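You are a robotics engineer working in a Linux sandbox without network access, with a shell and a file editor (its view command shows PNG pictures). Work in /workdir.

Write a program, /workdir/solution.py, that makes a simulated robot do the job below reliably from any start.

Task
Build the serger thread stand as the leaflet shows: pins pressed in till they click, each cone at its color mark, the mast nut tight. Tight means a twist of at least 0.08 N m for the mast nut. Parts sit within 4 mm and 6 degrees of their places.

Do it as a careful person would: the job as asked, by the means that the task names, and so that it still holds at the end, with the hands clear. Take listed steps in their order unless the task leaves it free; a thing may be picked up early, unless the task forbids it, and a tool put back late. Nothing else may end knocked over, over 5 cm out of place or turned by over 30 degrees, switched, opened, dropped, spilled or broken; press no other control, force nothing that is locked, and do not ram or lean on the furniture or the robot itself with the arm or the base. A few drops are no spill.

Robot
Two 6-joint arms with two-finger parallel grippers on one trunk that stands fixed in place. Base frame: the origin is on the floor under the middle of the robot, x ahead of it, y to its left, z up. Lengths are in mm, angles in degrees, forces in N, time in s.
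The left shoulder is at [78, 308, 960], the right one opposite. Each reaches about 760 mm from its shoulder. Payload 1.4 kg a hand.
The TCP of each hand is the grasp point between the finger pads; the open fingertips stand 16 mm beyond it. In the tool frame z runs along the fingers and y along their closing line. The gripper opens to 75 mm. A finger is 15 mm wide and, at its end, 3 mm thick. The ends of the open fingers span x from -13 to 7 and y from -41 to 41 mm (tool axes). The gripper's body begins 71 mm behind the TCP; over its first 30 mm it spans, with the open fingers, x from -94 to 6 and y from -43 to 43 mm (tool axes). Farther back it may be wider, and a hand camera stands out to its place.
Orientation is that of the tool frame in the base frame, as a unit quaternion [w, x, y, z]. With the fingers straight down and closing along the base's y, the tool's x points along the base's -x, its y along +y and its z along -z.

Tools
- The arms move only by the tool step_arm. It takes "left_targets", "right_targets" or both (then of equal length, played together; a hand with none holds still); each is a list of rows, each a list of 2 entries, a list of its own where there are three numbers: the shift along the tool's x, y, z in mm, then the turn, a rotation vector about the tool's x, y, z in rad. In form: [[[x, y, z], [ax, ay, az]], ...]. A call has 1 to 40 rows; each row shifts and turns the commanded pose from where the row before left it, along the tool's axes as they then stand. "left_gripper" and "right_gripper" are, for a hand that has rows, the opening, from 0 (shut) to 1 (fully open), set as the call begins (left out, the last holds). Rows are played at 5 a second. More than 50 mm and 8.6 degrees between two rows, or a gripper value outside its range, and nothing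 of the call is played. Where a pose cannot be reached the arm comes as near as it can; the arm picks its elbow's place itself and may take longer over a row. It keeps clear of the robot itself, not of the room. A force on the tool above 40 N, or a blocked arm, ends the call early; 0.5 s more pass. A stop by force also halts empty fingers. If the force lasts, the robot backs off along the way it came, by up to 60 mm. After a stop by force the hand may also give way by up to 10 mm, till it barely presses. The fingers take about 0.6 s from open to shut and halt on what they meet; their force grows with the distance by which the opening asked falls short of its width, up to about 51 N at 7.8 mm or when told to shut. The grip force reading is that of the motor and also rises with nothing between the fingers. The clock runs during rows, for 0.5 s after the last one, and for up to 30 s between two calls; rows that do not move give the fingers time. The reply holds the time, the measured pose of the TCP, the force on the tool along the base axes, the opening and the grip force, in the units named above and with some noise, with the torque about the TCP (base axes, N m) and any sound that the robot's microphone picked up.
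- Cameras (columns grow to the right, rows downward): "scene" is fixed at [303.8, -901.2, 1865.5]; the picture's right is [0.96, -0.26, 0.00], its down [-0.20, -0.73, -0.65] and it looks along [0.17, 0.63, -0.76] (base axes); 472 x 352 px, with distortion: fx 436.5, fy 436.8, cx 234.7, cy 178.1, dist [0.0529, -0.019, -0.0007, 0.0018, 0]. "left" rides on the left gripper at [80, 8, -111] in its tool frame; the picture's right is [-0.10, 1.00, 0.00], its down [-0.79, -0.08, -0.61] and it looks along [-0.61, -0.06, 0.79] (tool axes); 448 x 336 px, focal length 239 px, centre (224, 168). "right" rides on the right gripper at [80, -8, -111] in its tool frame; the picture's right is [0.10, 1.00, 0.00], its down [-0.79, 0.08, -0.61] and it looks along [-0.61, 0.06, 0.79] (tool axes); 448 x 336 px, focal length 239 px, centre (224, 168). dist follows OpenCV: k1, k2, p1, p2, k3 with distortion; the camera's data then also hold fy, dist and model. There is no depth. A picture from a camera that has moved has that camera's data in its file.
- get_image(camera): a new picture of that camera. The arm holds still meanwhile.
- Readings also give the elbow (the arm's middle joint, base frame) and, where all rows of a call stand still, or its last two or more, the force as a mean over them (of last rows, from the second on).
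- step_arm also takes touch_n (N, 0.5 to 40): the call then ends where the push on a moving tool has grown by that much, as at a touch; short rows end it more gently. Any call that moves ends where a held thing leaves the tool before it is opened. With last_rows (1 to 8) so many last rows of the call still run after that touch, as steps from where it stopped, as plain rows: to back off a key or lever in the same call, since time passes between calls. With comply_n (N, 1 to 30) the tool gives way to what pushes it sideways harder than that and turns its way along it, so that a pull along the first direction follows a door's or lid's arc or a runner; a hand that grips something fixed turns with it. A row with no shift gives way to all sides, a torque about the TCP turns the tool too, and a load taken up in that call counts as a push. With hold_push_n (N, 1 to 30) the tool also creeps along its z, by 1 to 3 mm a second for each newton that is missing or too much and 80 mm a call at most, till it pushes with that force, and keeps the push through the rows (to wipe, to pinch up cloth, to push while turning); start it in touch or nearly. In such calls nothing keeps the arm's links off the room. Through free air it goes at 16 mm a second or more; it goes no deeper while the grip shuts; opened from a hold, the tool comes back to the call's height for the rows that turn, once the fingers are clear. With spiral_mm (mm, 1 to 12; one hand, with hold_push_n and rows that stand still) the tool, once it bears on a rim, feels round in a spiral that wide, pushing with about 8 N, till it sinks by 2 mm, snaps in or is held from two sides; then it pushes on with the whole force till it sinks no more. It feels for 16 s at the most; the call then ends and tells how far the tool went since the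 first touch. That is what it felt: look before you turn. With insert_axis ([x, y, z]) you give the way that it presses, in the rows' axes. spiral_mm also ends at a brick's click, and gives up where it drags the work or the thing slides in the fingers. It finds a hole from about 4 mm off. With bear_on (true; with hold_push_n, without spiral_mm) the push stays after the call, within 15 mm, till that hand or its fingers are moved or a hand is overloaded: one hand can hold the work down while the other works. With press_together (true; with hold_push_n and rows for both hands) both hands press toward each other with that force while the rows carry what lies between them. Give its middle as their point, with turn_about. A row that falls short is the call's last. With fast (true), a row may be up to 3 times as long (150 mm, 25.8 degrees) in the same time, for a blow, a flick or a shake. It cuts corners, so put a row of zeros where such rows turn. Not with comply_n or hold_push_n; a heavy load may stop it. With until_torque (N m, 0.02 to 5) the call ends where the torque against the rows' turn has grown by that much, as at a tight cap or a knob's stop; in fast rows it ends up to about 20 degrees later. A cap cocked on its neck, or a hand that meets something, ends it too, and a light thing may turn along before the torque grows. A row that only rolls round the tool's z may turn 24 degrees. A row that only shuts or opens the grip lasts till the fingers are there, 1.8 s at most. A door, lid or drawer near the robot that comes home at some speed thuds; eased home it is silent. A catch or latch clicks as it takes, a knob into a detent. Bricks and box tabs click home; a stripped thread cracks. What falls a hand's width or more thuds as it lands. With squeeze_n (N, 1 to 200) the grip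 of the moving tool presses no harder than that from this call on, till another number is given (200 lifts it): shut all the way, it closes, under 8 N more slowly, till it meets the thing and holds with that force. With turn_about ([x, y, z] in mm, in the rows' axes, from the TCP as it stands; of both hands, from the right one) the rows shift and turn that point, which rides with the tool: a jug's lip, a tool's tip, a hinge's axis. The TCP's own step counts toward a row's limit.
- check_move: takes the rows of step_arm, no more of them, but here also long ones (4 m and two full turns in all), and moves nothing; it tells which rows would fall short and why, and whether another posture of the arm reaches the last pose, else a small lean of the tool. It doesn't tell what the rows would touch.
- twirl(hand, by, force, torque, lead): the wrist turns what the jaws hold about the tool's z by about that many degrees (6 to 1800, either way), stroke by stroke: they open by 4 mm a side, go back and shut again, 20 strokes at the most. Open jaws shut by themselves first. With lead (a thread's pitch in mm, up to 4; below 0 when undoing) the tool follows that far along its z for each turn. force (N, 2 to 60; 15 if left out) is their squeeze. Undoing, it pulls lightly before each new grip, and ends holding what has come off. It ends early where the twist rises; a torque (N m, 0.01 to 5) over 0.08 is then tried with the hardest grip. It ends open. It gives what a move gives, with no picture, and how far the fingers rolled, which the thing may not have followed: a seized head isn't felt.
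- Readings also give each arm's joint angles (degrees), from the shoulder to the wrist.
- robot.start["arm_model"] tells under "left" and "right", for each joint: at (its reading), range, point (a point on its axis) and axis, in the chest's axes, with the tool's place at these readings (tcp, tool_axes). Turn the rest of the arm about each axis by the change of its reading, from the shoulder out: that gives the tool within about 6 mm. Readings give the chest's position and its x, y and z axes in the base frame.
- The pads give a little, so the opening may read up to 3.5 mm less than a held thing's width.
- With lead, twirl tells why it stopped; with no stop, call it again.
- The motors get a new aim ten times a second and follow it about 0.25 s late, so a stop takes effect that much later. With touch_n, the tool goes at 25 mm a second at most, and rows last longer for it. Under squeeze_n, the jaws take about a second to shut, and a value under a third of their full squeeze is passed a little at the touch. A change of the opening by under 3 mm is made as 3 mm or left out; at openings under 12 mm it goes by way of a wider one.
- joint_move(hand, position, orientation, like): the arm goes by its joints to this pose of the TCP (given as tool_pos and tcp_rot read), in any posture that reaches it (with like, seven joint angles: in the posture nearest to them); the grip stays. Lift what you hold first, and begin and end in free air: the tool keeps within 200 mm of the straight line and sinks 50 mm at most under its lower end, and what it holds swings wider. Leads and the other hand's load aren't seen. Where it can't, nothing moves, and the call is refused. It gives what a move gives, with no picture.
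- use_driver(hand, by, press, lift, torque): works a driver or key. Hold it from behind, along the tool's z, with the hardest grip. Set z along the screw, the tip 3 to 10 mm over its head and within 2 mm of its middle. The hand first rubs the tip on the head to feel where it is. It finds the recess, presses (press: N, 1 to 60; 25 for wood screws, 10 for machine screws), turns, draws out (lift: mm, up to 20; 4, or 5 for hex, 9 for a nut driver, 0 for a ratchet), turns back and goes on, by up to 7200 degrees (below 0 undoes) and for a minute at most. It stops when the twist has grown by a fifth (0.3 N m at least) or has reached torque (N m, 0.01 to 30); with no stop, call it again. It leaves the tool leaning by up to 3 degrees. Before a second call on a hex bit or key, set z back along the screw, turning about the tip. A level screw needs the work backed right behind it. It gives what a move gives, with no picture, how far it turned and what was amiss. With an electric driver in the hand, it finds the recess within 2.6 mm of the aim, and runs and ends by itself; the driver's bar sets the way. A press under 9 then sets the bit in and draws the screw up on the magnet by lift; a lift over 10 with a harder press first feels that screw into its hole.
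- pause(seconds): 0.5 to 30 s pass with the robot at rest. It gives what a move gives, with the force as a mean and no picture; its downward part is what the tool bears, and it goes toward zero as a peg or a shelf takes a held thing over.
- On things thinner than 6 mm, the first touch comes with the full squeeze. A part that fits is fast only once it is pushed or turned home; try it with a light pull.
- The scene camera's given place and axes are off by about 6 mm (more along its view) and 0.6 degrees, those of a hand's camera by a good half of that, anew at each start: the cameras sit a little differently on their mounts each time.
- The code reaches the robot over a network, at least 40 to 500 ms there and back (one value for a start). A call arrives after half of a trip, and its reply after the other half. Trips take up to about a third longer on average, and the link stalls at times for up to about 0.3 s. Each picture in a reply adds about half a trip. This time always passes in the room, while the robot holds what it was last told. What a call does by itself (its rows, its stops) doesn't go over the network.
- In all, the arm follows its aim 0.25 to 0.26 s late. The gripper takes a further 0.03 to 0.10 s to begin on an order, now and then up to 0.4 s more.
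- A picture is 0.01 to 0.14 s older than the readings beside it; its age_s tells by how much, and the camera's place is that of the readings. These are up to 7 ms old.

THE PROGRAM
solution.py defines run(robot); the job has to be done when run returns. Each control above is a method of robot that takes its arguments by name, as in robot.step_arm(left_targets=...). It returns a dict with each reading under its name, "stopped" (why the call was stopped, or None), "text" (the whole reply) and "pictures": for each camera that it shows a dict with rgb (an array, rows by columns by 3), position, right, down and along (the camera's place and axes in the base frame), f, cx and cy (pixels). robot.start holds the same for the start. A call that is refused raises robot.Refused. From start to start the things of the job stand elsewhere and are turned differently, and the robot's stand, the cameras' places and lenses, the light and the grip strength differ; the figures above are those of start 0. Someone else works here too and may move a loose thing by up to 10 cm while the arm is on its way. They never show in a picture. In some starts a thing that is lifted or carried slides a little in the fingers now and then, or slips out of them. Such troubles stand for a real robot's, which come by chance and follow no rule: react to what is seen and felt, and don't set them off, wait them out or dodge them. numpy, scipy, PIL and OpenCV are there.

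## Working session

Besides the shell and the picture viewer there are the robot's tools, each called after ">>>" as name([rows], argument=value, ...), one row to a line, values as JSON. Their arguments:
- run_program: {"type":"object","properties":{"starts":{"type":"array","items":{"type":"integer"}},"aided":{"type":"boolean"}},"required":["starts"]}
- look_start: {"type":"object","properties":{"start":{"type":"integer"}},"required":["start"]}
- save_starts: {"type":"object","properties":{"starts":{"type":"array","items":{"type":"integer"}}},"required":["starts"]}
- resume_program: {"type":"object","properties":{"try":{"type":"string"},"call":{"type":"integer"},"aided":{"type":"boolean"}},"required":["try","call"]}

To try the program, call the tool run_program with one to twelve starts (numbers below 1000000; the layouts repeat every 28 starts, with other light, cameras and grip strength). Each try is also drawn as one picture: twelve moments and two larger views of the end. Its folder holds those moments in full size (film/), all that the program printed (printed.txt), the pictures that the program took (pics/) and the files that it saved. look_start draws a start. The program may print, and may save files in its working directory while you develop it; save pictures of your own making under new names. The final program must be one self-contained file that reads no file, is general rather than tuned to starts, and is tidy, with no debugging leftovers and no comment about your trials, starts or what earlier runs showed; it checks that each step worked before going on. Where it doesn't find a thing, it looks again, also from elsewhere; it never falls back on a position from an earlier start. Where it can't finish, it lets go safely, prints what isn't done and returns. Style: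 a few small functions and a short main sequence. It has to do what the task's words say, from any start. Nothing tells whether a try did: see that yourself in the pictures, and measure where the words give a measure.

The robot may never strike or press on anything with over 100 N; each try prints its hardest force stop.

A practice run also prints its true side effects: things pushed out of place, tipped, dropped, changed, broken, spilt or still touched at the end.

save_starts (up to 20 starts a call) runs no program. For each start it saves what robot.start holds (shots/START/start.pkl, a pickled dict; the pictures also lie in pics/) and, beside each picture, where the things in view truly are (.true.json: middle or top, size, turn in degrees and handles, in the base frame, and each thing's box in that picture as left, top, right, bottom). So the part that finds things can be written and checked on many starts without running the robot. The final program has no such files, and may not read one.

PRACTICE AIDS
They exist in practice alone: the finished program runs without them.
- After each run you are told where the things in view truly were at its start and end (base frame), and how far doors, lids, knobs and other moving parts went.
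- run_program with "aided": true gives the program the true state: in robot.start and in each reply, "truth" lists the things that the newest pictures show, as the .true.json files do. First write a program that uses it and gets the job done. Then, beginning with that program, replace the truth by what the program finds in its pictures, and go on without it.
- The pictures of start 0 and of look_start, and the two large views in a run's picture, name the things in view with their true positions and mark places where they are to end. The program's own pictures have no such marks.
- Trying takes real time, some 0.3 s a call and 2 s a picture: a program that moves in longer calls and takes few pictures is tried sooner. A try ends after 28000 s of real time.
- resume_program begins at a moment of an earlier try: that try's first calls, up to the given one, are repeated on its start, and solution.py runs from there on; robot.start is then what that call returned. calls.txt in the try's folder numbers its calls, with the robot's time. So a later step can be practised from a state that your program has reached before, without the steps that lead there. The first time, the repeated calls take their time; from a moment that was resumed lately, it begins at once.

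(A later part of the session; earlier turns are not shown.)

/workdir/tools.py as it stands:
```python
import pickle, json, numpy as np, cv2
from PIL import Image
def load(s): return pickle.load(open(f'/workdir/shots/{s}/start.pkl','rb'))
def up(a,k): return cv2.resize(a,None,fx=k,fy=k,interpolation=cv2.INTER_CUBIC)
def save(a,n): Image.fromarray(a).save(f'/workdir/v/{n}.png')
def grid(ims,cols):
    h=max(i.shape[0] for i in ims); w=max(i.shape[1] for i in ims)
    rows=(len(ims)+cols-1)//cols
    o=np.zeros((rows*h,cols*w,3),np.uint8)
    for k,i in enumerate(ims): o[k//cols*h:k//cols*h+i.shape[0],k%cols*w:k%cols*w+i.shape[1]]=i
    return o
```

```bash
cd /workdir; cat >> tools.py <<'E'
def truth(s):
    out={}
    for c in ('scene','left','right'):
        for t in json.load(open(f'/workdir/shots/{s}/pics/000_{c}.true.json'))['things']:
            out[(t['name'],tuple(t.get('centre',t.get('top'))))]=t
    return [out[k] for k in sorted(out)]
E
python3 -c "
from tools import *
for s in range(28):
    d=load(s)
    print('--',s,d['pictures']['scene']['position'],d['pictures']['scene']['f'],d['left_tool_pos'],d['right_tool_pos'],d['chest position'])
    o={}
    for t in truth(s):
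        o.setdefault(t['name'],[]).append('(%d,%d,%d y%d t%d)'%(*t['centre'],t['yaw'],t['tilt']))
    for k in o: print('   ',k,' '.join(o[k]))
"
```

```text
-- 0 [ 303.8 -901.2 1865.5] 436.5 [289.5, 417.4, 973.4] [332.0, -212.6, 973.7] [0.1, 0.1, 959.9]
    cone holder (406,-315,768 y-63 t0) (580,-275,768 y-90 t0) (670,-275,768 y-90 t0) (671,-379,768 y-176 t0)
    mast extension (500,-320,807 y-90 t0)
    mast nut (520,-449,754 y36 t35)
    serger cone (575,233,803 y-90 t0) (575,325,803 y-90 t0) (665,233,803 y-90 t0) (688,341,803 y-170 t0)
    spool pin (495,207,799 y-90 t0) (495,253,799 y-90 t0) (495,299,799 y-90 t0) (495,345,799 y-90 t0)
    steel mast (500,-260,806 y-90 t0)
    thread guide bar (447,-44,757 y79 t0)
-- 1 [ 203.8 -750.1 1544.3] 371.6 [289.3, 419.2, 1007.0] [227.2, -503.2, 1000.4] [-0.2, -0.0, 960.0]
    cone holder (388,-344,768 y-162 t0) (530,-275,768 y-90 t0) (620,-275,768 y-90 t0) (711,-370,763 y132 t14)
    mast nut (532,-415,759 y32 t0)
    serger cone (523,263,803 y23 t0) (528,342,803 y-177 t0) (615,233,803 y-90 t0) (656,323,803 y-86 t0)
    spool pin (445,207,799 y-90 t0) (445,253,799 y-90 t0) (445,299,799 y-90 t0) (445,345,799 y-90 t0)
    steel mast (450,-260,806 y-90 t0)
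    thread guide bar (415,-36,757 y-94 t0)
-- 2 [-429.3 -918.3 2016.8] 468.7 [264.6, 462.6, 972.8] [294.5, -157.7, 974.0] [0.0, 0.0, 960.0]
    cone holder (416,-339,768 y-154 t0) (480,-175,768 y-90 t0) (562,-154,768 y-82 t0) (663,-268,763 y-150 t13)
    mast extension (400,-220,807 y-90 t0)
    mast nut (314,-266,759 y25 t0)
    serger cone (475,425,803 y-90 t0) (501,353,803 y-169 t0) (544,440,803 y87 t0) (740,326,763 y83 t95)
    spool pin (395,307,799 y-90 t0) (395,353,799 y-90 t0) (395,399,799 y-90 t0) (395,445,799 y-90 t0)
    steel mast (400,-160,806 y-90 t0)
    thread guide bar (395,80,757 y-89 t0)
-- 3 [ -411.3 -1102.2  2051.9] 468.7 [260.1, 79.8, 1019.6] [239.5, -488.5, 1000.8] [0.0, -0.0, 960.0]
    cone holder (419,-206,768 y126 t0) (487,-405,764 y-107 t17) (512,-194,768 y-94 t0) (560,-309,768 y-113 t0)
    mast extension (350,-270,807 y-90 t0)
    mast nut (413,-349,759 y146 t0)
    serger cone (412,361,803 y-155 t0) (441,263,803 y-178 t0) (531,263,803 y125 t0) (675,360,763 y-90 t95)
    spool pin (345,257,799 y-90 t0) (345,303,799 y-90 t0) (345,349,799 y-90 t0) (345,395,799 y-90 t0)
    steel mast (350,-210,806 y-90 t0)
    thread guide bar (330,13,757 y88 t0)
-- 4 [  14.6 1005.8 1612.2] 468.7 [267.5, 62.6, 1014.3] [284.7, -173.4, 1010.4] [0.1, -0.1, 960.0]
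    cone holder (347,-144,768 y6 t0) (430,-367,768 y-90 t0) (520,-275,768 y-90 t0) (559,-373,768 y-48 t0)
    mast extension (350,-320,807 y-90 t0)
    mast nut (349,-420,759 y-5 t0)
    serger cone (397,226,803 y11 t0) (462,347,803 y-114 t0) (486,246,803 y27 t0) (682,264,763 y93 t95)
    spool pin (345,207,799 y-90 t0) (345,253,799 y-90 t0) (345,299,799 y-90 t0) (345,345,799 y-90 t0)
    steel mast (350,-260,806 y-90 t0)
    thread guide bar (265,-191,757 y98 t0)
-- 5 [  41.5 -884.4 1076.6] 468.7 [294.7, 413.3, 972.1] [336.5, -204.2, 973.6] [-0.0, 0.1, 960.1]
    cone holder (336,-300,768 y143 t0) (502,-249,768 y-176 t0) (542,-357,768 y94 t0) (589,-259,768 y29 t0)
    mast extension (400,-320,807 y-90 t0)
    mast nut (445,-457,753 y6 t90)
    serger cone (453,330,803 y93 t0) (467,253,803 y17 t0) (553,231,803 y-102 t0) (735,322,763 y79 t95)
    spool pin (395,207,799 y-90 t0) (395,253,799 y-90 t0) (395,299,799 y-90 t0) (395,345,799 y-90 t0)
    steel mast (400,-260,806 y-90 t0)
    thread guide bar (395,-20,757 y-89 t0)
-- 6 [ 364.  -832.2 1440.7] 407.9 [305.1, 135.5, 1003.6] [263.0, -459.1, 1028.4] [0.1, -0.2, 959.9]
    cone holder (470,-298,768 y121 t0) (532,-153,768 y175 t0) (642,-162,768 y-58 t0) (651,-257,768 y12 t0)
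    mast extension (450,-220,807 y-90 t0)
    mast nut (374,-249,759 y-99 t0)
    serger cone (506,337,803 y127 t0) (547,441,803 y-127 t0) (605,311,803 y120 t0) (793,357,763 y-106 t95)
    spool pin (445,307,799 y-90 t0) (445,353,799 y-90 t0) (445,399,799 y-90 t0) (445,445,799 y-90 t0)
    steel mast (450,-160,806 y-90 t0)
    thread guide bar (461,60,757 y91 t0)
-- 7 [  37.6 -671.4 1907.2] 462.9 [244.2, 483.4, 972.3] [317.5, -100.3, 973.7] [0.0, 0.1, 960.2]
    cone holder (309,-142,768 y-104 t0) (480,-125,768 y-90 t0) (570,-125,768 y-90 t0) (656,-132,764 y96 t16)
    mast extension (400,-170,807 y-90 t0)
    mast nut (378,-268,759 y104 t0)
    serger cone (475,383,803 y-90 t0) (475,475,803 y-90 t0) (594,378,803 y77 t0) (737,463,763 y-97 t95)
    spool pin (395,357,799 y-90 t0) (395,403,799 y-90 t0) (395,449,799 y-90 t0) (395,495,799 y-90 t0)
    steel mast (400,-110,806 y-90 t0)
    thread guide bar (395,130,757 y-89 t0)
-- 8 [  85.8 -760.8 1949.7] 421.7 [293.7, 411.0, 972.4] [302.1, -253.7, 974.1] [-0.1, -0.0, 959.9]
    cone holder (247,-176,768 y134 t0) (418,-251,768 y9 t0) (520,-275,768 y-90 t0) (613,-316,763 y2 t13)
    mast extension (350,-320,807 y-90 t0)
    mast nut (356,-449,754 y46 t35)
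    serger cone (425,233,803 y-90 t0) (435,340,803 y-124 t0) (501,245,803 y-3 t0) (680,285,763 y103 t95)
    spool pin (345,207,799 y-90 t0) (345,253,799 y-90 t0) (345,299,799 y-90 t0) (345,345,799 y-90 t0)
    steel mast (350,-260,806 y-90 t0)
    thread guide bar (339,-74,757 y-82 t0)
-- 9 [-274.7 -833.3 2235.9] 468.7 [282.7, 432.5, 1005.4] [342.0, -198.0, 973.8] [0.1, -0.0, 960.0]
    cone holder (408,-383,768 y-177 t0) (430,-225,768 y-90 t0) (520,-225,768 y-90 t0) (619,-343,757 y61 t0)
    mast extension (350,-270,807 y-90 t0)
    mast nut (281,-327,759 y161 t0)
    serger cone (425,283,803 y-90 t0) (425,375,803 y-90 t0) (551,295,803 y-171 t0) (571,379,803 y109 t0)
    spool pin (345,257,799 y-90 t0) (345,303,799 y-90 t0) (345,349,799 y-90 t0) (345,395,799 y-90 t0)
    steel mast (350,-210,806 y-90 t0)
    thread guide bar (309,42,757 y113 t0)
-- 10 [-326.4 1011.6 2006.9] 468.7 [299.8, 402.2, 972.5] [301.2, -254.5, 1030.0] [0.1, 0.1, 959.9]
    cone holder (412,-317,768 y100 t0) (422,-421,768 y-152 t0) (506,-279,768 y-104 t0) (543,-378,768 y39 t0)
    mast extension (350,-320,807 y-90 t0)
    mast nut (292,-418,759 y10 t0)
    serger cone (438,344,803 y155 t0) (469,243,803 y163 t0) (515,325,803 y-90 t0) (682,250,763 y75 t95)
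    spool pin (345,207,799 y-90 t0) (345,253,799 y-90 t0) (345,299,799 y-90 t0) (345,345,799 y-90 t0)
    steel mast (350,-260,806 y-90 t0)
    thread guide bar (308,26,757 y-121 t0)
-- 11 [-104.8 -656.7 2003.3] 449.1 [265.8, 459.0, 972.3] [259.5, -467.6, 972.7] [-0.1, 0.1, 960.0]
    cone holder (480,-175,768 y-90 t0) (533,-312,768 y-167 t0) (570,-175,768 y-90 t0) (626,-275,768 y33 t0)
    mast extension (400,-220,807 y-90 t0)
    mast nut (359,-302,759 y29 t0)
    serger cone (475,425,803 y-90 t0) (493,313,803 y-52 t0) (588,307,803 y-81 t0) (721,425,763 y93 t95)
    spool pin (395,307,799 y-90 t0) (395,353,799 y-90 t0) (395,399,799 y-90 t0) (395,445,799 y-90 t0)
    steel mast (400,-160,806 y-90 t0)
    thread guide bar (321,43,757 y101 t0)
-- 12 [ 286.3 -598.6 1678.2] 346.9 [267.0, 461.3, 972.4] [258.4, -464.4, 1013.9] [0.0, -0.2, 959.9]
    cone holder (460,-79,768 y103 t0) (511,-324,768 y-171 t0) (530,-175,768 y-90 t0) (600,-288,768 y-74 t0)
    mast extension (450,-220,807 y-90 t0)
    mast nut (411,-301,759 y-176 t0)
    serger cone (496,442,803 y174 t0) (508,348,803 y57 t0) (640,347,803 y160 t0) (689,429,803 y93 t0)
    spool pin (445,307,799 y-90 t0) (445,353,799 y-90 t0) (445,399,799 y-90 t0) (445,445,799 y-90 t0)
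    steel mast (450,-160,806 y-90 t0)
    thread guide bar (371,263,757 y100 t0)
-- 13 [  117.5 -1069.2  1589.3] 468.7 [288.8, 421.2, 971.9] [322.5, -227.7, 996.2] [0.1, -0.0, 959.9]
    cone holder (316,-418,768 y103 t0) (480,-275,768 y-90 t0) (585,-250,768 y154 t0) (595,-339,768 y100 t0)
    mast extension (400,-320,807 y-90 t0)
    mast nut (319,-288,759 y76 t0)
    serger cone (475,325,803 y-90 t0) (483,247,803 y-33 t0) (582,304,803 y59 t0) (619,225,803 y-5 t0)
    spool pin (395,207,799 y-90 t0) (395,253,799 y-90 t0) (395,299,799 y-90 t0) (395,345,799 y-90 t0)
    steel mast (400,-260,806 y-90 t0)
    thread guide bar (357,-69,757 y67 t0)
-- 14 [  49.4 -775.3 1826.6] 459.5 [279.3, 437.7, 971.5] [319.6, -226.7, 973.6] [-0.0, -0.0, 959.9]
    cone holder (522,-370,768 y-134 t0) (530,-225,768 y-90 t0) (620,-225,768 y-90 t0) (663,-326,768 y29 t0)
    mast extension (450,-270,807 y-90 t0)
    mast nut (450,-340,759 y-90 t0)
    serger cone (498,361,803 y104 t0) (507,261,803 y74 t0) (615,375,803 y-90 t0) (663,288,803 y66 t0)
    spool pin (445,257,799 y-90 t0) (445,303,799 y-90 t0) (445,349,799 y-90 t0) (445,395,799 y-90 t0)
    steel mast (450,-210,806 y-90 t0)
    thread guide bar (388,-221,757 y92 t0)
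-- 15 [ 299.4  580.9 1735.9] 385.1 [265.1, 460.1, 973.2] [258.7, -464.2, 973.1] [0.2, -0.2, 959.8]
    cone holder (523,-299,768 y-86 t0) (530,-175,768 y-90 t0) (604,-166,768 y90 t0) (681,-262,768 y128 t0)
    mast extension (450,-220,807 y-90 t0)
    mast nut (386,-308,759 y5 t0)
    serger cone (501,426,803 y-73 t0) (525,333,803 y-90 t0) (615,333,803 y-90 t0) (787,413,763 y78 t95)
    spool pin (445,307,799 y-90 t0) (445,353,799 y-90 t0) (445,399,799 y-90 t0) (445,445,799 y-90 t0)
    steel mast (450,-160,806 y-90 t0)
    thread guide bar (413,126,757 y-62 t0)
-- 16 [   32.3 -1130.9  2165.8] 468.7 [298.5, 400.1, 1000.0] [286.3, -270.9, 1033.6] [-0.1, -0.2, 960.1]
    cone holder (404,-403,768 y35 t0) (580,-325,768 y-90 t0) (670,-325,768 y-90 t0) (710,-413,768 y98 t0)
    mast extension (500,-370,807 y-90 t0)
    mast nut (452,-503,753 y-4 t90)
    serger cone (575,183,803 y-90 t0) (575,275,803 y-90 t0) (656,221,803 y95 t0) (739,256,803 y104 t0)
    spool pin (495,157,799 y-90 t0) (495,203,799 y-90 t0) (495,295,799 y-90 t0)
    steel mast (500,-310,806 y-90 t0)
    thread guide bar (495,-70,757 y-89 t0)
-- 17 [-192.6 -595.6 1944.7] 456.5 [296.1, 407.6, 972.1] [312.3, -242.8, 974.4] [0.2, 0.1, 960.0]
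    cone holder (277,-456,764 y-153 t16) (430,-275,768 y-90 t0) (518,-308,768 y-47 t0) (613,-382,763 y113 t13)
    mast extension (350,-320,807 y-90 t0)
    mast nut (288,-379,759 y-134 t0)
    serger cone (425,233,803 y-90 t0) (425,325,803 y-90 t0) (515,233,803 y-90 t0) (515,325,803 y-90 t0)
    spool pin (345,207,799 y-90 t0) (345,253,799 y-90 t0) (345,299,799 y-90 t0) (345,345,799 y-90 t0)
    steel mast (350,-260,806 y-90 t0)
    thread guide bar (308,25,757 y-122 t0)
-- 18 [ 108.3 -802.8 1831.3] 440.2 [291.2, 420.5, 1001.0] [327.2, -273.7, 974.1] [0.0, 0.0, 959.9]
    cone holder (382,-119,768 y-87 t0) (488,-354,768 y12 t0) (534,-248,768 y170 t0) (658,-315,764 y-34 t15)
    mast extension (400,-320,807 y-90 t0)
    mast nut (350,-387,759 y-105 t0)
    serger cone (475,233,803 y-90 t0) (475,325,803 y-90 t0) (552,249,803 y-133 t0) (670,273,792 y-92 t0)
    spool pin (395,207,799 y-90 t0) (395,253,799 y-90 t0) (395,299,799 y-90 t0) (395,345,799 y-90 t0)
    steel mast (400,-260,806 y-90 t0)
    thread guide bar (304,-141,757 y91 t0)
-- 19 [-265.4 -649.5 1810.7] 468.7 [312.6, 120.2, 973.5] [292.7, -160.8, 974.1] [-0.1, 0.0, 959.9]
    cone holder (348,-378,768 y-166 t0) (437,-201,768 y117 t0) (520,-225,768 y-90 t0) (614,-247,763 y62 t13)
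    mast extension (350,-270,807 y-90 t0)
    mast nut (461,-384,759 y4 t0)
    serger cone (425,283,803 y-90 t0) (438,389,803 y-176 t0) (495,291,803 y-2 t0) (540,367,803 y6 t0)
    spool pin (345,257,799 y-90 t0) (345,303,799 y-90 t0) (345,349,799 y-90 t0) (345,395,799 y-90 t0)
    steel mast (350,-210,806 y-90 t0)
    thread guide bar (300,23,757 y-104 t0)
-- 20 [ 346.5  692.1 1496. ] 391.4 [284.0, 424.9, 967.3] [328.2, -218.6, 973.7] [0.1, 0.2, 959.9]
    cone holder (375,-318,768 y-164 t0) (530,-275,768 y-90 t0) (620,-275,768 y-90 t0) (655,-171,768 y91 t0)
    mast extension (450,-320,807 y-90 t0)
    mast nut (422,-449,754 y-5 t35)
    serger cone (525,325,803 y-90 t0) (564,251,803 y94 t0) (656,291,803 y21 t0) (659,208,803 y156 t0)
    spool pin (445,253,799 y-90 t0) (445,299,799 y-90 t0) (445,345,799 y-90 t0)
    steel mast (450,-260,806 y-90 t0)
    thread guide bar (445,-20,757 y-89 t0)
    thread stand project board (515,-20,754 y-90 t0)
-- 21 [ 136.8 -364.  2091.7] 436.0 [288.6, 418.2, 971.8] [339.4, -202.6, 973.8] [0.2, 0.1, 960.0]
    cone holder (380,-231,768 y39 t0) (530,-275,768 y-90 t0) (637,-254,768 y80 t0) (668,-375,768 y66 t0)
    mast extension (450,-320,807 y-90 t0)
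    mast nut (348,-342,759 y39 t0)
    serger cone (525,233,803 y-90 t0) (525,325,803 y-90 t0) (615,325,803 y-90 t0) (655,233,803 y54 t0)
    spool pin (445,207,799 y-90 t0) (445,253,799 y-90 t0) (445,299,799 y-90 t0) (445,345,799 y-90 t0)
    steel mast (450,-260,806 y-90 t0)
    thread guide bar (363,117,757 y98 t0)
-- 22 [  -48.6 -1316.   1807.6] 468.7 [279.0, 436.3, 972.6] [297.3, -152.5, 1008.8] [0.0, -0.2, 960.0]
    cone holder (396,-131,768 y1 t0) (486,-284,768 y67 t0) (583,-223,768 y176 t0) (596,-336,768 y139 t0)
    mast extension (400,-270,807 y-90 t0)
    mast nut (390,-408,753 y-2 t90)
    serger cone (475,283,803 y-90 t0) (475,375,803 y-90 t0) (549,356,803 y11 t0) (721,262,763 y96 t95)
    spool pin (395,257,799 y-90 t0) (395,303,799 y-90 t0) (395,349,799 y-90 t0) (395,395,799 y-90 t0)
    steel mast (400,-210,806 y-90 t0)
    thread guide bar (312,-16,757 y80 t0)
-- 23 [ 104.1 -679.1 1858.2] 443.8 [267.7, 459.3, 972.3] [310.9, -122.1, 974.5] [-0.1, 0.2, 960.0]
    cone holder (366,-156,768 y-100 t0) (524,-215,768 y3 t0) (634,-158,768 y-136 t0) (713,-255,763 y159 t14)
    mast extension (450,-220,807 y-90 t0)
    mast nut (400,-299,759 y70 t0)
    serger cone (525,425,803 y-90 t0) (532,342,803 y-6 t0) (616,392,803 y76 t0) (633,310,803 y-161 t0)
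    spool pin (445,307,799 y-90 t0) (445,353,799 y-90 t0) (445,399,799 y-90 t0) (445,445,799 y-90 t0)
    steel mast (450,-160,806 y-90 t0)
    thread guide bar (478,98,757 y-89 t0)
-- 24 [ -200.9 -1061.8  2073.2] 468.7 [280.6, 438.5, 972.4] [324.3, -225.3, 973.5] [-0.1, -0.1, 960.0]
    cone holder (489,-330,768 y16 t0) (530,-225,768 y-90 t0) (618,-198,768 y-78 t0) (676,-307,768 y45 t0)
    mast extension (450,-270,807 y-90 t0)
    mast nut (422,-427,748 y74 t180)
    serger cone (525,283,803 y-90 t0) (525,375,803 y-90 t0) (596,283,803 y-89 t0) (718,368,792 y63 t0)
    spool pin (445,257,799 y-90 t0) (445,303,799 y-90 t0) (445,349,799 y-90 t0) (445,395,799 y-90 t0)
    steel mast (450,-210,806 y-90 t0)
    thread guide bar (407,-30,757 y-64 t0)
-- 25 [  85.6 -745.3 1373.3] 453.4 [297.9, 407.5, 973.1] [328.8, -217.8, 1002.0] [0.0, -0.1, 960.1]
    cone holder (260,-104,768 y-33 t0) (424,-295,768 y-30 t0) (520,-367,768 y-90 t0) (520,-275,768 y-90 t0)
    mast extension (350,-320,807 y-90 t0)
    mast nut (369,-366,759 y5 t0)
    serger cone (425,233,803 y-90 t0) (455,310,803 y110 t0) (497,215,803 y179 t0) (552,295,803 y115 t0)
    spool pin (345,207,799 y-90 t0) (345,253,799 y-90 t0) (345,299,799 y-90 t0) (345,345,799 y-90 t0)
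    steel mast (350,-260,806 y-90 t0)
    thread guide bar (345,-20,757 y-89 t0)
-- 26 [ 168.4 -592.9 1684.9] 352.6 [291.1, 420.0, 971.6] [226.0, -498.3, 1021.0] [0.1, 0.0, 960.1]
    cone holder (513,-427,768 y113 t0) (516,-261,768 y-104 t0) (628,-262,768 y-157 t0) (703,-356,765 y114 t17)
    mast extension (450,-320,807 y-90 t0)
    mast nut (361,-363,759 y-76 t0)
    serger cone (504,313,803 y46 t0) (525,233,803 y-90 t0) (644,346,803 y26 t0) (651,254,803 y138 t0)
    spool pin (445,207,799 y-90 t0) (445,253,799 y-90 t0) (445,299,799 y-90 t0) (445,345,799 y-90 t0)
    steel mast (450,-260,806 y-90 t0)
    thread guide bar (378,-105,757 y-102 t0)
-- 27 [-519.5  811.6 2097.4] 468.7 [260.9, 461.5, 1016.4] [262.1, -459.8, 1004.5] [0.0, 0.1, 959.9]
    cone holder (320,-140,768 y141 t0) (480,-175,768 y-90 t0) (570,-175,768 y-90 t0) (657,-217,764 y106 t15)
    mast extension (400,-220,807 y-90 t0)
    mast nut (356,-278,759 y-103 t0)
    serger cone (475,425,803 y-90 t0) (510,333,803 y114 t0) (565,425,803 y-90 t0) (727,364,763 y-91 t95)
    spool pin (395,307,799 y-90 t0) (395,353,799 y-90 t0) (395,399,799 y-90 t0) (395,445,799 y-90 t0)
    steel mast (400,-160,806 y-90 t0)
    thread guide bar (353,135,757 y-74 t0)
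```

```bash
cd /workdir; cat > kin.py <<'E'
import numpy as np
from scipy.spatial.transform import Rotation as Rot
class Kin:
    def __init__(s,start,hand):
        m=start['arm_model'][hand]; k=[0,1,3,4,5,6]
        s.at=np.array(m['at'])[k]; s.rng=np.array(m['range'])[k]
        s.pt=np.array(m['point'])[k]+np.array(start['chest position']); s.ax=np.array(m['axis'])[k]
        s.ax/=np.linalg.norm(s.ax,axis=1)[:,None]
        s.tcp=np.array(m['tcp'])+np.array(start['chest position'])
        s.R0=Rot.from_matrix(np.array(m['tool_axes']).T).as_matrix()
    def fk(s,q,full=False):
        R=np.eye(3); t=np.zeros(3); P=[];A=[]
        for i in range(6):
            P.append(R@s.pt[i]+t); A.append(R@s.ax[i])
            r=Rot.from_rotvec(s.ax[i]*np.radians(q[i]-s.at[i])).as_matrix()
            t=t+R@(s.pt[i]-r@s.pt[i]); R=R@r
        if full: return R@s.tcp+t,R@s.R0,np.array(P),np.array(A)
        return R@s.tcp+t,R@s.R0
    def ik(s,p,R,q0=None,it=60):
        q=np.array(s.at if q0 is None else q0,float)
        for _ in range(it):
            p1,R1,P,A=s.fk(q,True)
            e=np.r_[p-p1,200*Rot.from_matrix(R@R1.T).as_rotvec()]
            if np.linalg.norm(e)<.05: break
            J=np.vstack([np.cross(A,p1-P).T,200*A.T])
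            d=np.degrees(np.linalg.solve(J.T@J+50*np.eye(6),J.T@e))
            d*=min(1,20/abs(d).max())
            q=np.clip(q+d,s.rng[:,0],s.rng[:,1])
        return q,np.linalg.norm(e)
DOWN=np.diag([-1.,1,-1])
def ori(yaw,tilt=0,roll=0):
    return Rot.from_euler('z',yaw,degrees=True).as_matrix()@Rot.from_euler('y',-tilt,degrees=True).as_matrix()@DOWN@Rot.from_euler('z',roll,degrees=True).as_matrix()
E
python3 -c "
from tools import *; from kin import *
np.set_printoptions(precision=1,suppress=True)
for s in (0,1,3):
  d=load(s)
  for h in ('left','right'):
    k=Kin(d,h)
    p,R,P,A=k.fk([0,0,90,90,90,0],True); print(h,p,R.round(3).tolist()); print(P.tolist().__repr__()[:0],P, A)
k=Kin(load(0),'left')
for z in (770,830,900,980):
  for tilt in (0,15,30,45,60,75,90):
    ok=[x for x in range(150,900,10) if k.ik(np.array([x,300,z]),ori(0,tilt),[0,40,90,40,90,0])[1]<1]
    print(z,tilt,min(ok)-60,max(ok)-60)
"
```

```text
left [ 281.1  300.1 1043.6] [[-1.0, -0.0, 0.0], [-0.0, 1.0, -0.0], [-0.0, -0.0, -1.0]]
 [[  60.1  300.1  919. ]
 [  80.   300.1  959.9]
 [  80.1  300.1 1223.9]
 [ 325.1  300.1 1283.9]
 [ 364.7  300.1 1209.9]
 [ 325.1  300.1 1174.7]] [[ 0.  0. -1.]
 [ 0.  1.  0.]
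 [ 0.  1.  0.]
 [ 0.  1.  0.]
 [ 1. -0.  0.]
 [-0.  0.  1.]]
right [ 281.1 -299.9 1043.6] [[-1.0, -0.0, -0.0], [-0.0, 1.0, 0.0], [0.0, 0.0, -1.0]]
 [[  60.1 -299.9  919. ]
 [  80.1 -299.9  959.9]
 [  80.1 -299.9 1223.9]
 [ 325.1 -299.9 1283.9]
 [ 364.6 -299.9 1209.9]
 [ 325.1 -299.9 1174.6]] [[ 0.  0.  1.]
 [-0.  1.  0.]
 [-0.  1.  0.]
 [-0.  1.  0.]
 [-1. -0. -0.]
 [-0.  0. -1.]]
left [ 280.8  300.1 1043.7] [[-1.0, 0.0, 0.0], [0.0, 1.0, 0.0], [-0.0, 0.0, -1.0]]
 [[  59.8  300.   919.1]
 [  79.8  300.   960. ]
 [  79.8  300.  1224. ]
 [ 324.8  300.  1284.1]
 [ 364.3  300.  1210. ]
 [ 324.7  300.  1174.8]] [[ 0.  0. -1.]
 [ 0.  1.  0.]
 [ 0.  1.  0.]
 [ 0.  1. -0.]
 [ 1. -0. -0.]
 [ 0. -0.  1.]]
right [ 280.8 -300.  1043.7] [[-1.0, 0.0, -0.0], [0.0, 1.0, 0.0], [0.0, 0.0, -1.0]]
 [[  59.8 -300.   919.1]
 [  79.7 -300.   960. ]
 [  79.8 -300.  1224. ]
 [ 324.8 -300.  1284. ]
 [ 364.3 -300.  1210. ]
 [ 324.8 -300.  1174.7]] [[ 0.  0.  1.]
 [ 0.  1.  0.]
 [ 0.  1. -0.]
 [ 0.  1. -0.]
 [-1.  0. -0.]
 [-0. -0. -1.]]
left [ 280.9  300.  1043.6] [[-1.0, -0.0, -0.0], [-0.0, 1.0, 0.0], [0.0, 0.0, -1.0]]
 [[  60.   300.   919.1]
 [  80.   300.   960. ]
 [  80.   300.  1224. ]
 [ 325.   300.  1284. ]
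 [ 364.5  300.  1210. ]
 [ 325.   300.1 1174.7]] [[ 0.  0. -1.]
 [-0.  1.  0.]
 [-0.  1.  0.]
 [-0.  1. -0.]
 [ 1.  0. -0.]
 [ 0. -0.  1.]]
right [ 281.  -300.  1043.7] [[-1.0, 0.0, 0.0], [0.0, 1.0, 0.0], [-0.0, 0.0, -1.0]]
 [[  60.  -300.   919.1]
 [  80.  -300.   960. ]
 [  80.  -300.  1224. ]
 [ 325.1 -300.  1284. ]
 [ 364.5 -300.  1210. ]
 [ 325.  -300.  1174.7]] [[ 0.  0.  1.]
 [ 0.  1.  0.]
 [ 0.  1.  0.]
 [ 0.  1.  0.]
 [-1.  0. -0.]
 [ 0.  0. -1.]]
770 0 90 490
770 15 110 550
770 30 180 610
770 45 250 670
770 60 300 720
770 75 450 750
770 90 580 750
830 0 90 480
830 15 90 540
830 30 90 610
830 45 210 670
830 60 290 720
830 75 380 750
830 90 550 770
900 0 90 450
900 15 90 520
900 30 90 590
900 45 110 650
900 60 180 710
900 75 320 750
900 90 470 770
980 0 90 380
980 15 90 480
980 30 90 550
980 45 90 620
980 60 130 690
980 75 210 740
980 90 320 770
```

```bash
cd /workdir; (cat kin.py; cat <<'E'
import pickle
def quat(R):
    x,y,z,w=Rot.from_matrix(R).as_quat(); return [w,x,y,z]
def run(robot):
    log=[]
    K={h:Kin(robot.start,h) for h in ('left','right')}
    print([m for m in dir(robot) if not m.startswith('__')])
    def view(h,p,yaw,tilt,roll=0):
        R=ori(yaw,tilt,roll)
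        q,e=K[h].ik(np.array(p,float),R,[0,40,90,40,90,0])
        print('ik',q.round(1),e)
        try:
            r=robot.joint_move(hand=h,position=list(map(float,p)),orientation=quat(R),like=[q[0],q[1],0,*q[2:]])
        except robot.Refused as x:
            print('refused',x); return
        print(r['text'])
        r2=robot.get_image(camera=h)
        log.append((h,p,R,r,r2))
    view('right',[560,-100,1050],20,35)
    view('right',[680,-60,1030],20,45)
    view('right',[640,-160,1030],10,45)
    view('right',[600,-60,900],20,25)
    view('right',[560,-300,940],0,20)
    view('right',[500,-300,900],0,20)
    view('right',[450,-150,900],20,0)
    view('right',[330,-300,970],0,0)
    view('left',[680,80,1030],-10,45)
    view('left',[520,280,940],0,20)
    view('left',[470,280,900],0,35)
    r=robot.step_arm(left_targets=[[[0,0,-10],[0,0,0]]],left_gripper=0.1)
    print(r['text'],r.keys(),r['pictures'].keys())
    log.append(('left',None,None,r,robot.get_image(camera='left')))
    pickle.dump(log,open('log.pkl','wb'))
E
) > solution.py
```

```text
(no output)
```

>>> run_program(starts=[0], aided=true)

```text
start 0: the program ran to its end; ended at 14 s after 20 calls; force stops 0; side effects: none; picture: runs/004_start0/film.png
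truly, at the start (base frame, mm): cone holder middle [580.0, -275.0, 768.0], turned -90.0 degrees; serger cone middle [688.0, 341.0, 803.0], turned -170.0 degrees; cone holder middle [406.0, -315.0, 768.0], turned -63.0 degrees; serger cone middle [575.0, 325.0, 803.0], turned -90.0 degrees; cone holder middle [670.0, -275.0, 768.0], turned -90.0 degrees; serger cone middle [665.0, 233.0, 803.0], turned -90.0 degrees; cone holder middle [671.0, -379.0, 768.0], turned -176.0 degrees; serger cone middle [575.0, 233.0, 803.0], turned -90.0 degrees; steel mast middle [500.0, -260.0, 806.0], turned -90.0 degrees; mast extension middle [500.0, -320.0, 807.0], turned -90.0 degrees; thread guide bar middle [447.0, -44.0, 757.0], turned 79.0 degrees; spool pin middle [495.0, 345.0, 799.0], turned -90.0 degrees; spool pin middle [495.0, 299.0, 799.0], turned -90.0 degrees; spool pin middle [495.0, 253.0, 799.0], turned -90.0 degrees; spool pin middle [495.0, 207.0, 799.0], turned -90.0 degrees; mast nut middle [520.0, -449.0, 754.0], turned 36.0 degrees
truly, at the end (base frame, mm): cone holder middle [580.0, -275.0, 768.0], turned -90.0 degrees; serger cone middle [688.0, 341.0, 803.0], turned -170.0 degrees; cone holder middle [406.0, -315.0, 768.0], turned -63.0 degrees; serger cone middle [575.0, 325.0, 803.0], turned -90.0 degrees; cone holder middle [670.0, -275.0, 768.0], turned -90.0 degrees; serger cone middle [665.0, 233.0, 803.0], turned -90.0 degrees; cone holder middle [671.0, -379.0, 768.0], turned -176.0 degrees; serger cone middle [575.0, 233.0, 803.0], turned -90.0 degrees; steel mast middle [500.0, -260.0, 806.0], turned -90.0 degrees; mast extension middle [500.0, -320.0, 807.0], turned -90.0 degrees; thread guide bar middle [447.0, -44.0, 757.0], turned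 79.0 degrees; spool pin middle [495.0, 345.0, 799.0], turned -90.0 degrees; spool pin middle [495.0, 299.0, 799.0], turned -90.0 degrees; spool pin middle [495.0, 253.0, 799.0], turned -90.0 degrees; spool pin middle [495.0, 207.0, 799.0], turned -90.0 degrees; mast nut middle [520.0, -449.0, 754.0], turned 36.0 degrees

left_finger_force: 0.0
left_joint angles: [2.7, 33.7, 0.0, 69.6, 56.5, 91.0, 2.2]
left_elbow: [226.1, 291.7, 1180.0]
right_tool_pos: [330.5, -300.5, 968.0]
right_tcp_rot: [-0.006, 0.0, 1.0, -0.003]
right_contact_force: [3.3, 0.1, 0.0]
right_wrist_torque: [-0.04, 0.02, -0.04]
right_opening: 75.0
right_finger_force: 0.0
right_joint angles: [0.1, 9.9, 0.0, 96.7, 74.1, 90.3, 0.0]
right_elbow: [124.9, -300.0, 1220.0]
chest position: [0.1, 0.1, 959.9]
chest axes: [[1.0, -0.0001, 0.0], [0.0001, 1.0, 0.0], [0.0, 0.0, 1.0]]
ik [  3.3  12.1 114.   18.9  91.9   2.7] 0.011992082523202984
t: 12.0
left_tool_pos: [470.8, 280.6, 899.2]
left_tcp_rot: [0.296, 0.0, 0.955, 0.0]
left_contact_force: [3.6, 0.2, 1.1]
left_wrist_torque: [-0.02, 0.04, -0.02]
left_opening: 75.0
left_finger_force: 0.0
left_joint angles: [3.1, 12.8, 0.0, 113.2, 19.6, 91.7, 2.5]
left_elbow: [137.9, 295.8, 1216.9]
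right_tool_pos: [330.5, -300.2, 968.0]
right_tcp_rot: [-0.006, -0.001, 1.0, -0.003]
right_contact_force: [2.7, 0.9, 0.5]
right_wrist_torque: [-0.03, 0.02, 0.0]
right_opening: 75.0
right_finger_force: 0.0
right_joint angles: [0.1, 9.9, 0.0, 96.7, 74.1, 90.3, 0.1]
right_elbow: [124.9, -300.0, 1220.0]
chest position: [0.1, 0.1, 959.9]
chest axes: [[1.0, 0.0, 0.0], [0.0, 1.0, 0.0], [0.0, 0.0, 1.0]]
t: 13.7
left_tool_pos: [465.3, 280.6, 906.1]
left_tcp_rot: [0.298, 0.0, 0.955, -0.001]
left_contact_force: [1.2, -0.2, 0.2]
left_wrist_torque: [0.03, -0.03, -0.02]
left_opening: 8.0
left_finger_force: 0.1
left_joint angles: [3.1, 10.9, 0.0, 113.9, 20.5, 91.7, 2.6]
left_elbow: [130.1, 296.1, 1219.0]
right_tool_pos: [330.5, -300.2, 968.0]
right_tcp_rot: [-0.006, -0.001, 1.0, -0.003]
right_contact_force: [1.8, 0.4, -0.4]
right_wrist_torque: [-0.06, 0.0, -0.02]
right_opening: 75.0
right_finger_force: 0.0
right_joint angles: [0.1, 9.9, 0.0, 96.7, 74.1, 90.3, 0.1]
right_elbow: [124.9, -300.0, 1220.0]
left joints allow a turn about the tool's z of: [120.0, -120.0]
chest position: [0.1, 0.1, 959.9]
chest axes: [[1.0, 0.0, 0.0], [0.0, 1.0, 0.0], [0.0, 0.0, 1.0]] dict_keys(['stopped', 'text', 't', 'left_tool_pos', 'left_tcp_rot', 'left_contact_force', 'left_wrist_torque', 'left_opening', 'left_finger_force', 'left_joint angles', 'left_elbow', 'right_tool_pos', 'right_tcp_rot', 'right_contact_force', 'right_wrist_torque', 'right_opening', 'right_finger_force', 'right_joint angles', 'right_elbow', "left joints allow a turn about the tool's z of", 'chest position', 'chest axes', 'truth', 'pictures']) dict_keys([])
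```

```bash
cd /workdir; ls -R runs/004_start0; head -c 1500 runs/004_start0/printed.txt; grep -n -E "^ik|refused" runs/004_start0/printed.txt; cat runs/004_start0/calls.txt
```

```text
runs/004_start0:
calls.txt
film
film.png
log.pkl
pics
printed.txt
solution.py

runs/004_start0/film:
00_0s.png
01_0s.png
02_6s.png
03_6s.png
04_6s.png
05_6s.png
06_12s.png
07_12s.png
08_12s.png
09_12s.png
10_14s.png
11_14s.png

runs/004_start0/pics:
000_left.json
000_left.png
000_right.json
000_right.png
000_scene.json
000_scene.png
004_right.json
004_right.png
007_right.json
007_right.png
010_right.json
010_right.png
012_right.json
012_right.png
014_right.json
014_right.png
017_left.json
017_left.png
020_left.json
020_left.png
022_left.json
022_left.png
['Refused', '_answer', '_n', 'start']
ik [22.  50.6 18.9 75.1 91.2  1.6] 3.475834320221364
refused it found no way there; nothing moved
ik [21.3 63.8 10.  58.3 90.9  0.9] 49.82626081852144
refused it found no way there; nothing moved
ik [14.2 54.4 21.5 59.1 92.9  2.9] 0.042294781186373004
t: 2.1
left_tool_pos: [289.5, 417.4, 973.4]
left_tcp_rot: [-0.002, 0.0, 1.0, 0.007]
left_contact_force: [-0.8, -0.2, -0.3]
left_wrist_torque: [0.0, -0.03, -0.03]
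left_opening: 75.0
left_finger_force: 0.0
left_joint angles: [-22.8, 5.4, 0.0, 100.5, 74.0, 90.8, -22.8]
left_elbow: [101.0, 317.0, 1223.0]
right_tool_pos: [640.0, -157.1, 1030.6]
right_tcp_rot: [0.382, -0.081, 0.92, 0.038]
right_contact_force: [-5.0, -1.0, -1.2]
right_wrist_torque: [0.04, -0.07, 0.0]
right_opening: 75.0
right_finger_force: 0.0
right_joint angles: [14.3, 55.5, 0.0, 19.4, 60.1, 92.6, 3.3]
right_elbow: [289.9, -240.9, 1110.0]
chest position: [0.2, 0.1, 959.9]
chest axes: [[1.0, 0.0, -0.0001], [0.0, 1.0, 0.0], [0.0001, 0.0, 1.0]]
ik [24.2 71.9 11.6 70.3 91.8  3.8] 20.722955113041508
refused it found no way there; nothing moved
ik [-0.  45.9 49.4 64.7 90.  -0. ] 0.007808562219206308
t: 4.0
left_tool_pos: [289.7, 416.9, 973.4]
left_tcp_rot: [-0.002, 0.001, 1.0, 0.007]
left_contact_force: [-0.1, 1.3, 0.1]
left_wrist_torque: [0.02, 0.02, 0.0]
left_opening: 75.0
left_finger_force: 0.1
left_joint angles: [-22.7, 5.4, 0.0, 100.5, 74.0, 90.8, -22.7]
left_elbow: [102.0, 317.0, 1222.9]
right_tool_pos: [565.8, -301.3, 944.0]
righ2:ik [22.  50.6 18.9 75.1 91.2  1.6] 3.475834320221364
3:refused it found no way there; nothing moved
4:ik [21.3 63.8 10.  58.3 90.9  0.9] 49.82626081852144
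5:refused it found no way there; nothing moved
6:ik [14.2 54.4 21.5 59.1 92.9  2.9] 0.042294781186373004
26:ik [24.2 71.9 11.6 70.3 91.8  3.8] 20.722955113041508
27:refused it found no way there; nothing moved
28:ik [-0.  45.9 49.4 64.7 90.  -0. ] 0.007808562219206308
48:ik [-0.  29.8 84.9 45.3 90.  -0. ] 0.00201254454651596
68:ik [20.9 45.9 58.7 75.5 90.   0.9] 0.006149310305382129
88:ik [-0.   9.1 97.  73.9 90.  -0. ] 0.0009179409645761755
108:ik [21.  63.5 10.  59.3 97.7  7.5] 46.432426645884505
109:refused it found no way there; nothing moved
110:ik [ 2.6 33.9 69.4 56.7 90.9  2.4] 0.022588006928410575
130:ik [  3.3  12.1 114.   18.9  91.9   2.7] 0.011992082523202984
1 2.1 s joint_move
2 2.3 s get_image
3 4.0 s joint_move
4 4.1 s get_image
5 5.5 s joint_move
6 5.7 s get_image
7 7.0 s joint_move
8 7.2 s get_image
9 8.6 s joint_move
10 8.8 s get_image
11 10.3 s joint_move
12 10.4 s get_image
13 12.0 s joint_move
14 12.2 s get_image
15 13.7 s step_arm
16 13.9 s get_image
```

View /workdir/runs/004_start0/film.png

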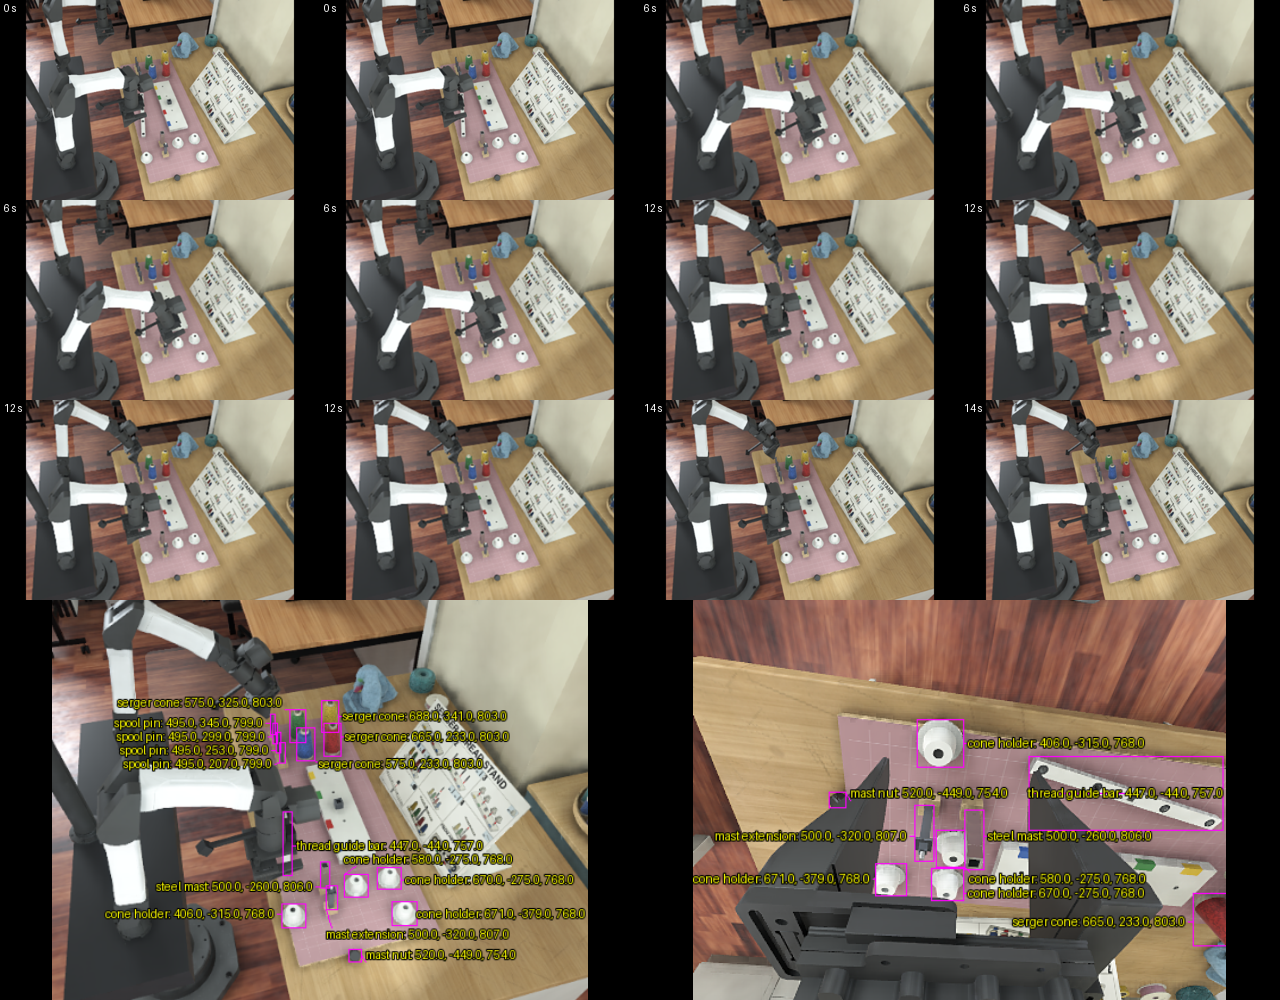

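```bash
cd /workdir; python3 -c "
from tools import *
import glob
L=pickle.load(open('runs/004_start0/log.pkl','rb'))
ims=[up(l[4]['pictures'][l[0]]['rgb'][::-1,::-1],2) for l in L]
save(grid(ims[:4],2),'a');save(grid(ims[4:],2),'b')
print(L[0][4]['truth'])
"
```

```text
[{'name': 'cone holder', 'centre': [580.0, -275.0, 768.0], 'size': [58.0, 55.0, 34.0], 'yaw': -90.0, 'tilt': 0, 'foot_top_z': [751.0, 785.0]}, {'name': 'serger cone', 'centre': [688.0, 341.0, 803.0], 'size': [56.0, 53.0, 105.0], 'yaw': -170.0, 'tilt': 0, 'foot_top_z': [751.0, 856.0]}, {'name': 'cone holder', 'centre': [406.0, -315.0, 768.0], 'size': [58.0, 55.0, 34.0], 'yaw': -63.0, 'tilt': 0, 'foot_top_z': [751.0, 785.0]}, {'name': 'serger cone', 'centre': [575.0, 325.0, 803.0], 'size': [56.0, 53.0, 105.0], 'yaw': -90.0, 'tilt': 0, 'foot_top_z': [751.0, 856.0]}, {'name': 'cone holder', 'centre': [670.0, -275.0, 768.0], 'size': [58.0, 55.0, 34.0], 'yaw': -90.0, 'tilt': 0, 'foot_top_z': [751.0, 785.0]}, {'name': 'serger cone', 'centre': [665.0, 233.0, 803.0], 'size': [56.0, 53.0, 105.0], 'yaw': -90.0, 'tilt': 0, 'foot_top_z': [751.0, 856.0]}, {'name': 'cone holder', 'centre': [671.0, -379.0, 768.0], 'size': [58.0, 55.0, 34.0], 'yaw': -176.0, 'tilt': 0, 'foot_top_z': [751.0, 785.0]}, {'name': 'serger cone', 'centre': [575.0, 233.0, 803.0], 'size': [56.0, 53.0, 105.0], 'yaw': -90.0, 'tilt': 0, 'foot_top_z': [751.0, 856.0]}, {'name': 'steel mast', 'centre': [500.0, -260.0, 806.0], 'size': [19.0, 19.0, 110.0], 'yaw': -90.0, 'tilt': 0, 'foot_top_z': [751.0, 861.0]}, {'name': 'mast extension', 'centre': [500.0, -320.0, 807.0], 'size': [20.0, 20.0, 112.0], 'yaw': -90.0, 'tilt': 0, 'foot_top_z': [751.0, 863.0]}, {'name': 'thread guide bar', 'centre': [447.0, -44.0, 757.0], 'size': [304.0, 20.0, 12.0], 'yaw': 79.0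, 'tilt': 0, 'foot_top_z': [751.0, 763.0]}, {'name': 'spool pin', 'centre': [495.0, 345.0, 799.0], 'size': [12.0, 12.0, 92.0], 'yaw': -90.0, 'tilt': 0, 'foot_top_z': [753.0, 845.0]}, {'name': 'spool pin', 'centre': [495.0, 299.0, 799.0], 'size': [12.0, 12.0, 92.0], 'yaw': -90.0, 'tilt': 0, 'foot_top_z': [753.0, 845.0]}, {'name': 'spool pin', 'centre': [495.0, 253.0, 799.0], 'size': [12.0, 12.0, 92.0], 'yaw': -90.0, 'tilt': 0, 'foot_top_z': [753.0, 845.0]}, {'name': 'spool pin', 'centre': [495.0, 207.0, 799.0], 'size': [12.0, 12.0, 92.0], 'yaw': -90.0, 'tilt': 0, 'foot_top_z': [753.0, 845.0]}, {'name': 'mast nut', 'centre': [520.0, -449.0, 754.0], 'size': [27.0, 27.0, 16.0], 'yaw': 36.0, 'tilt': 35, 'foot_top_z': [737.0, 772.0]}]
```

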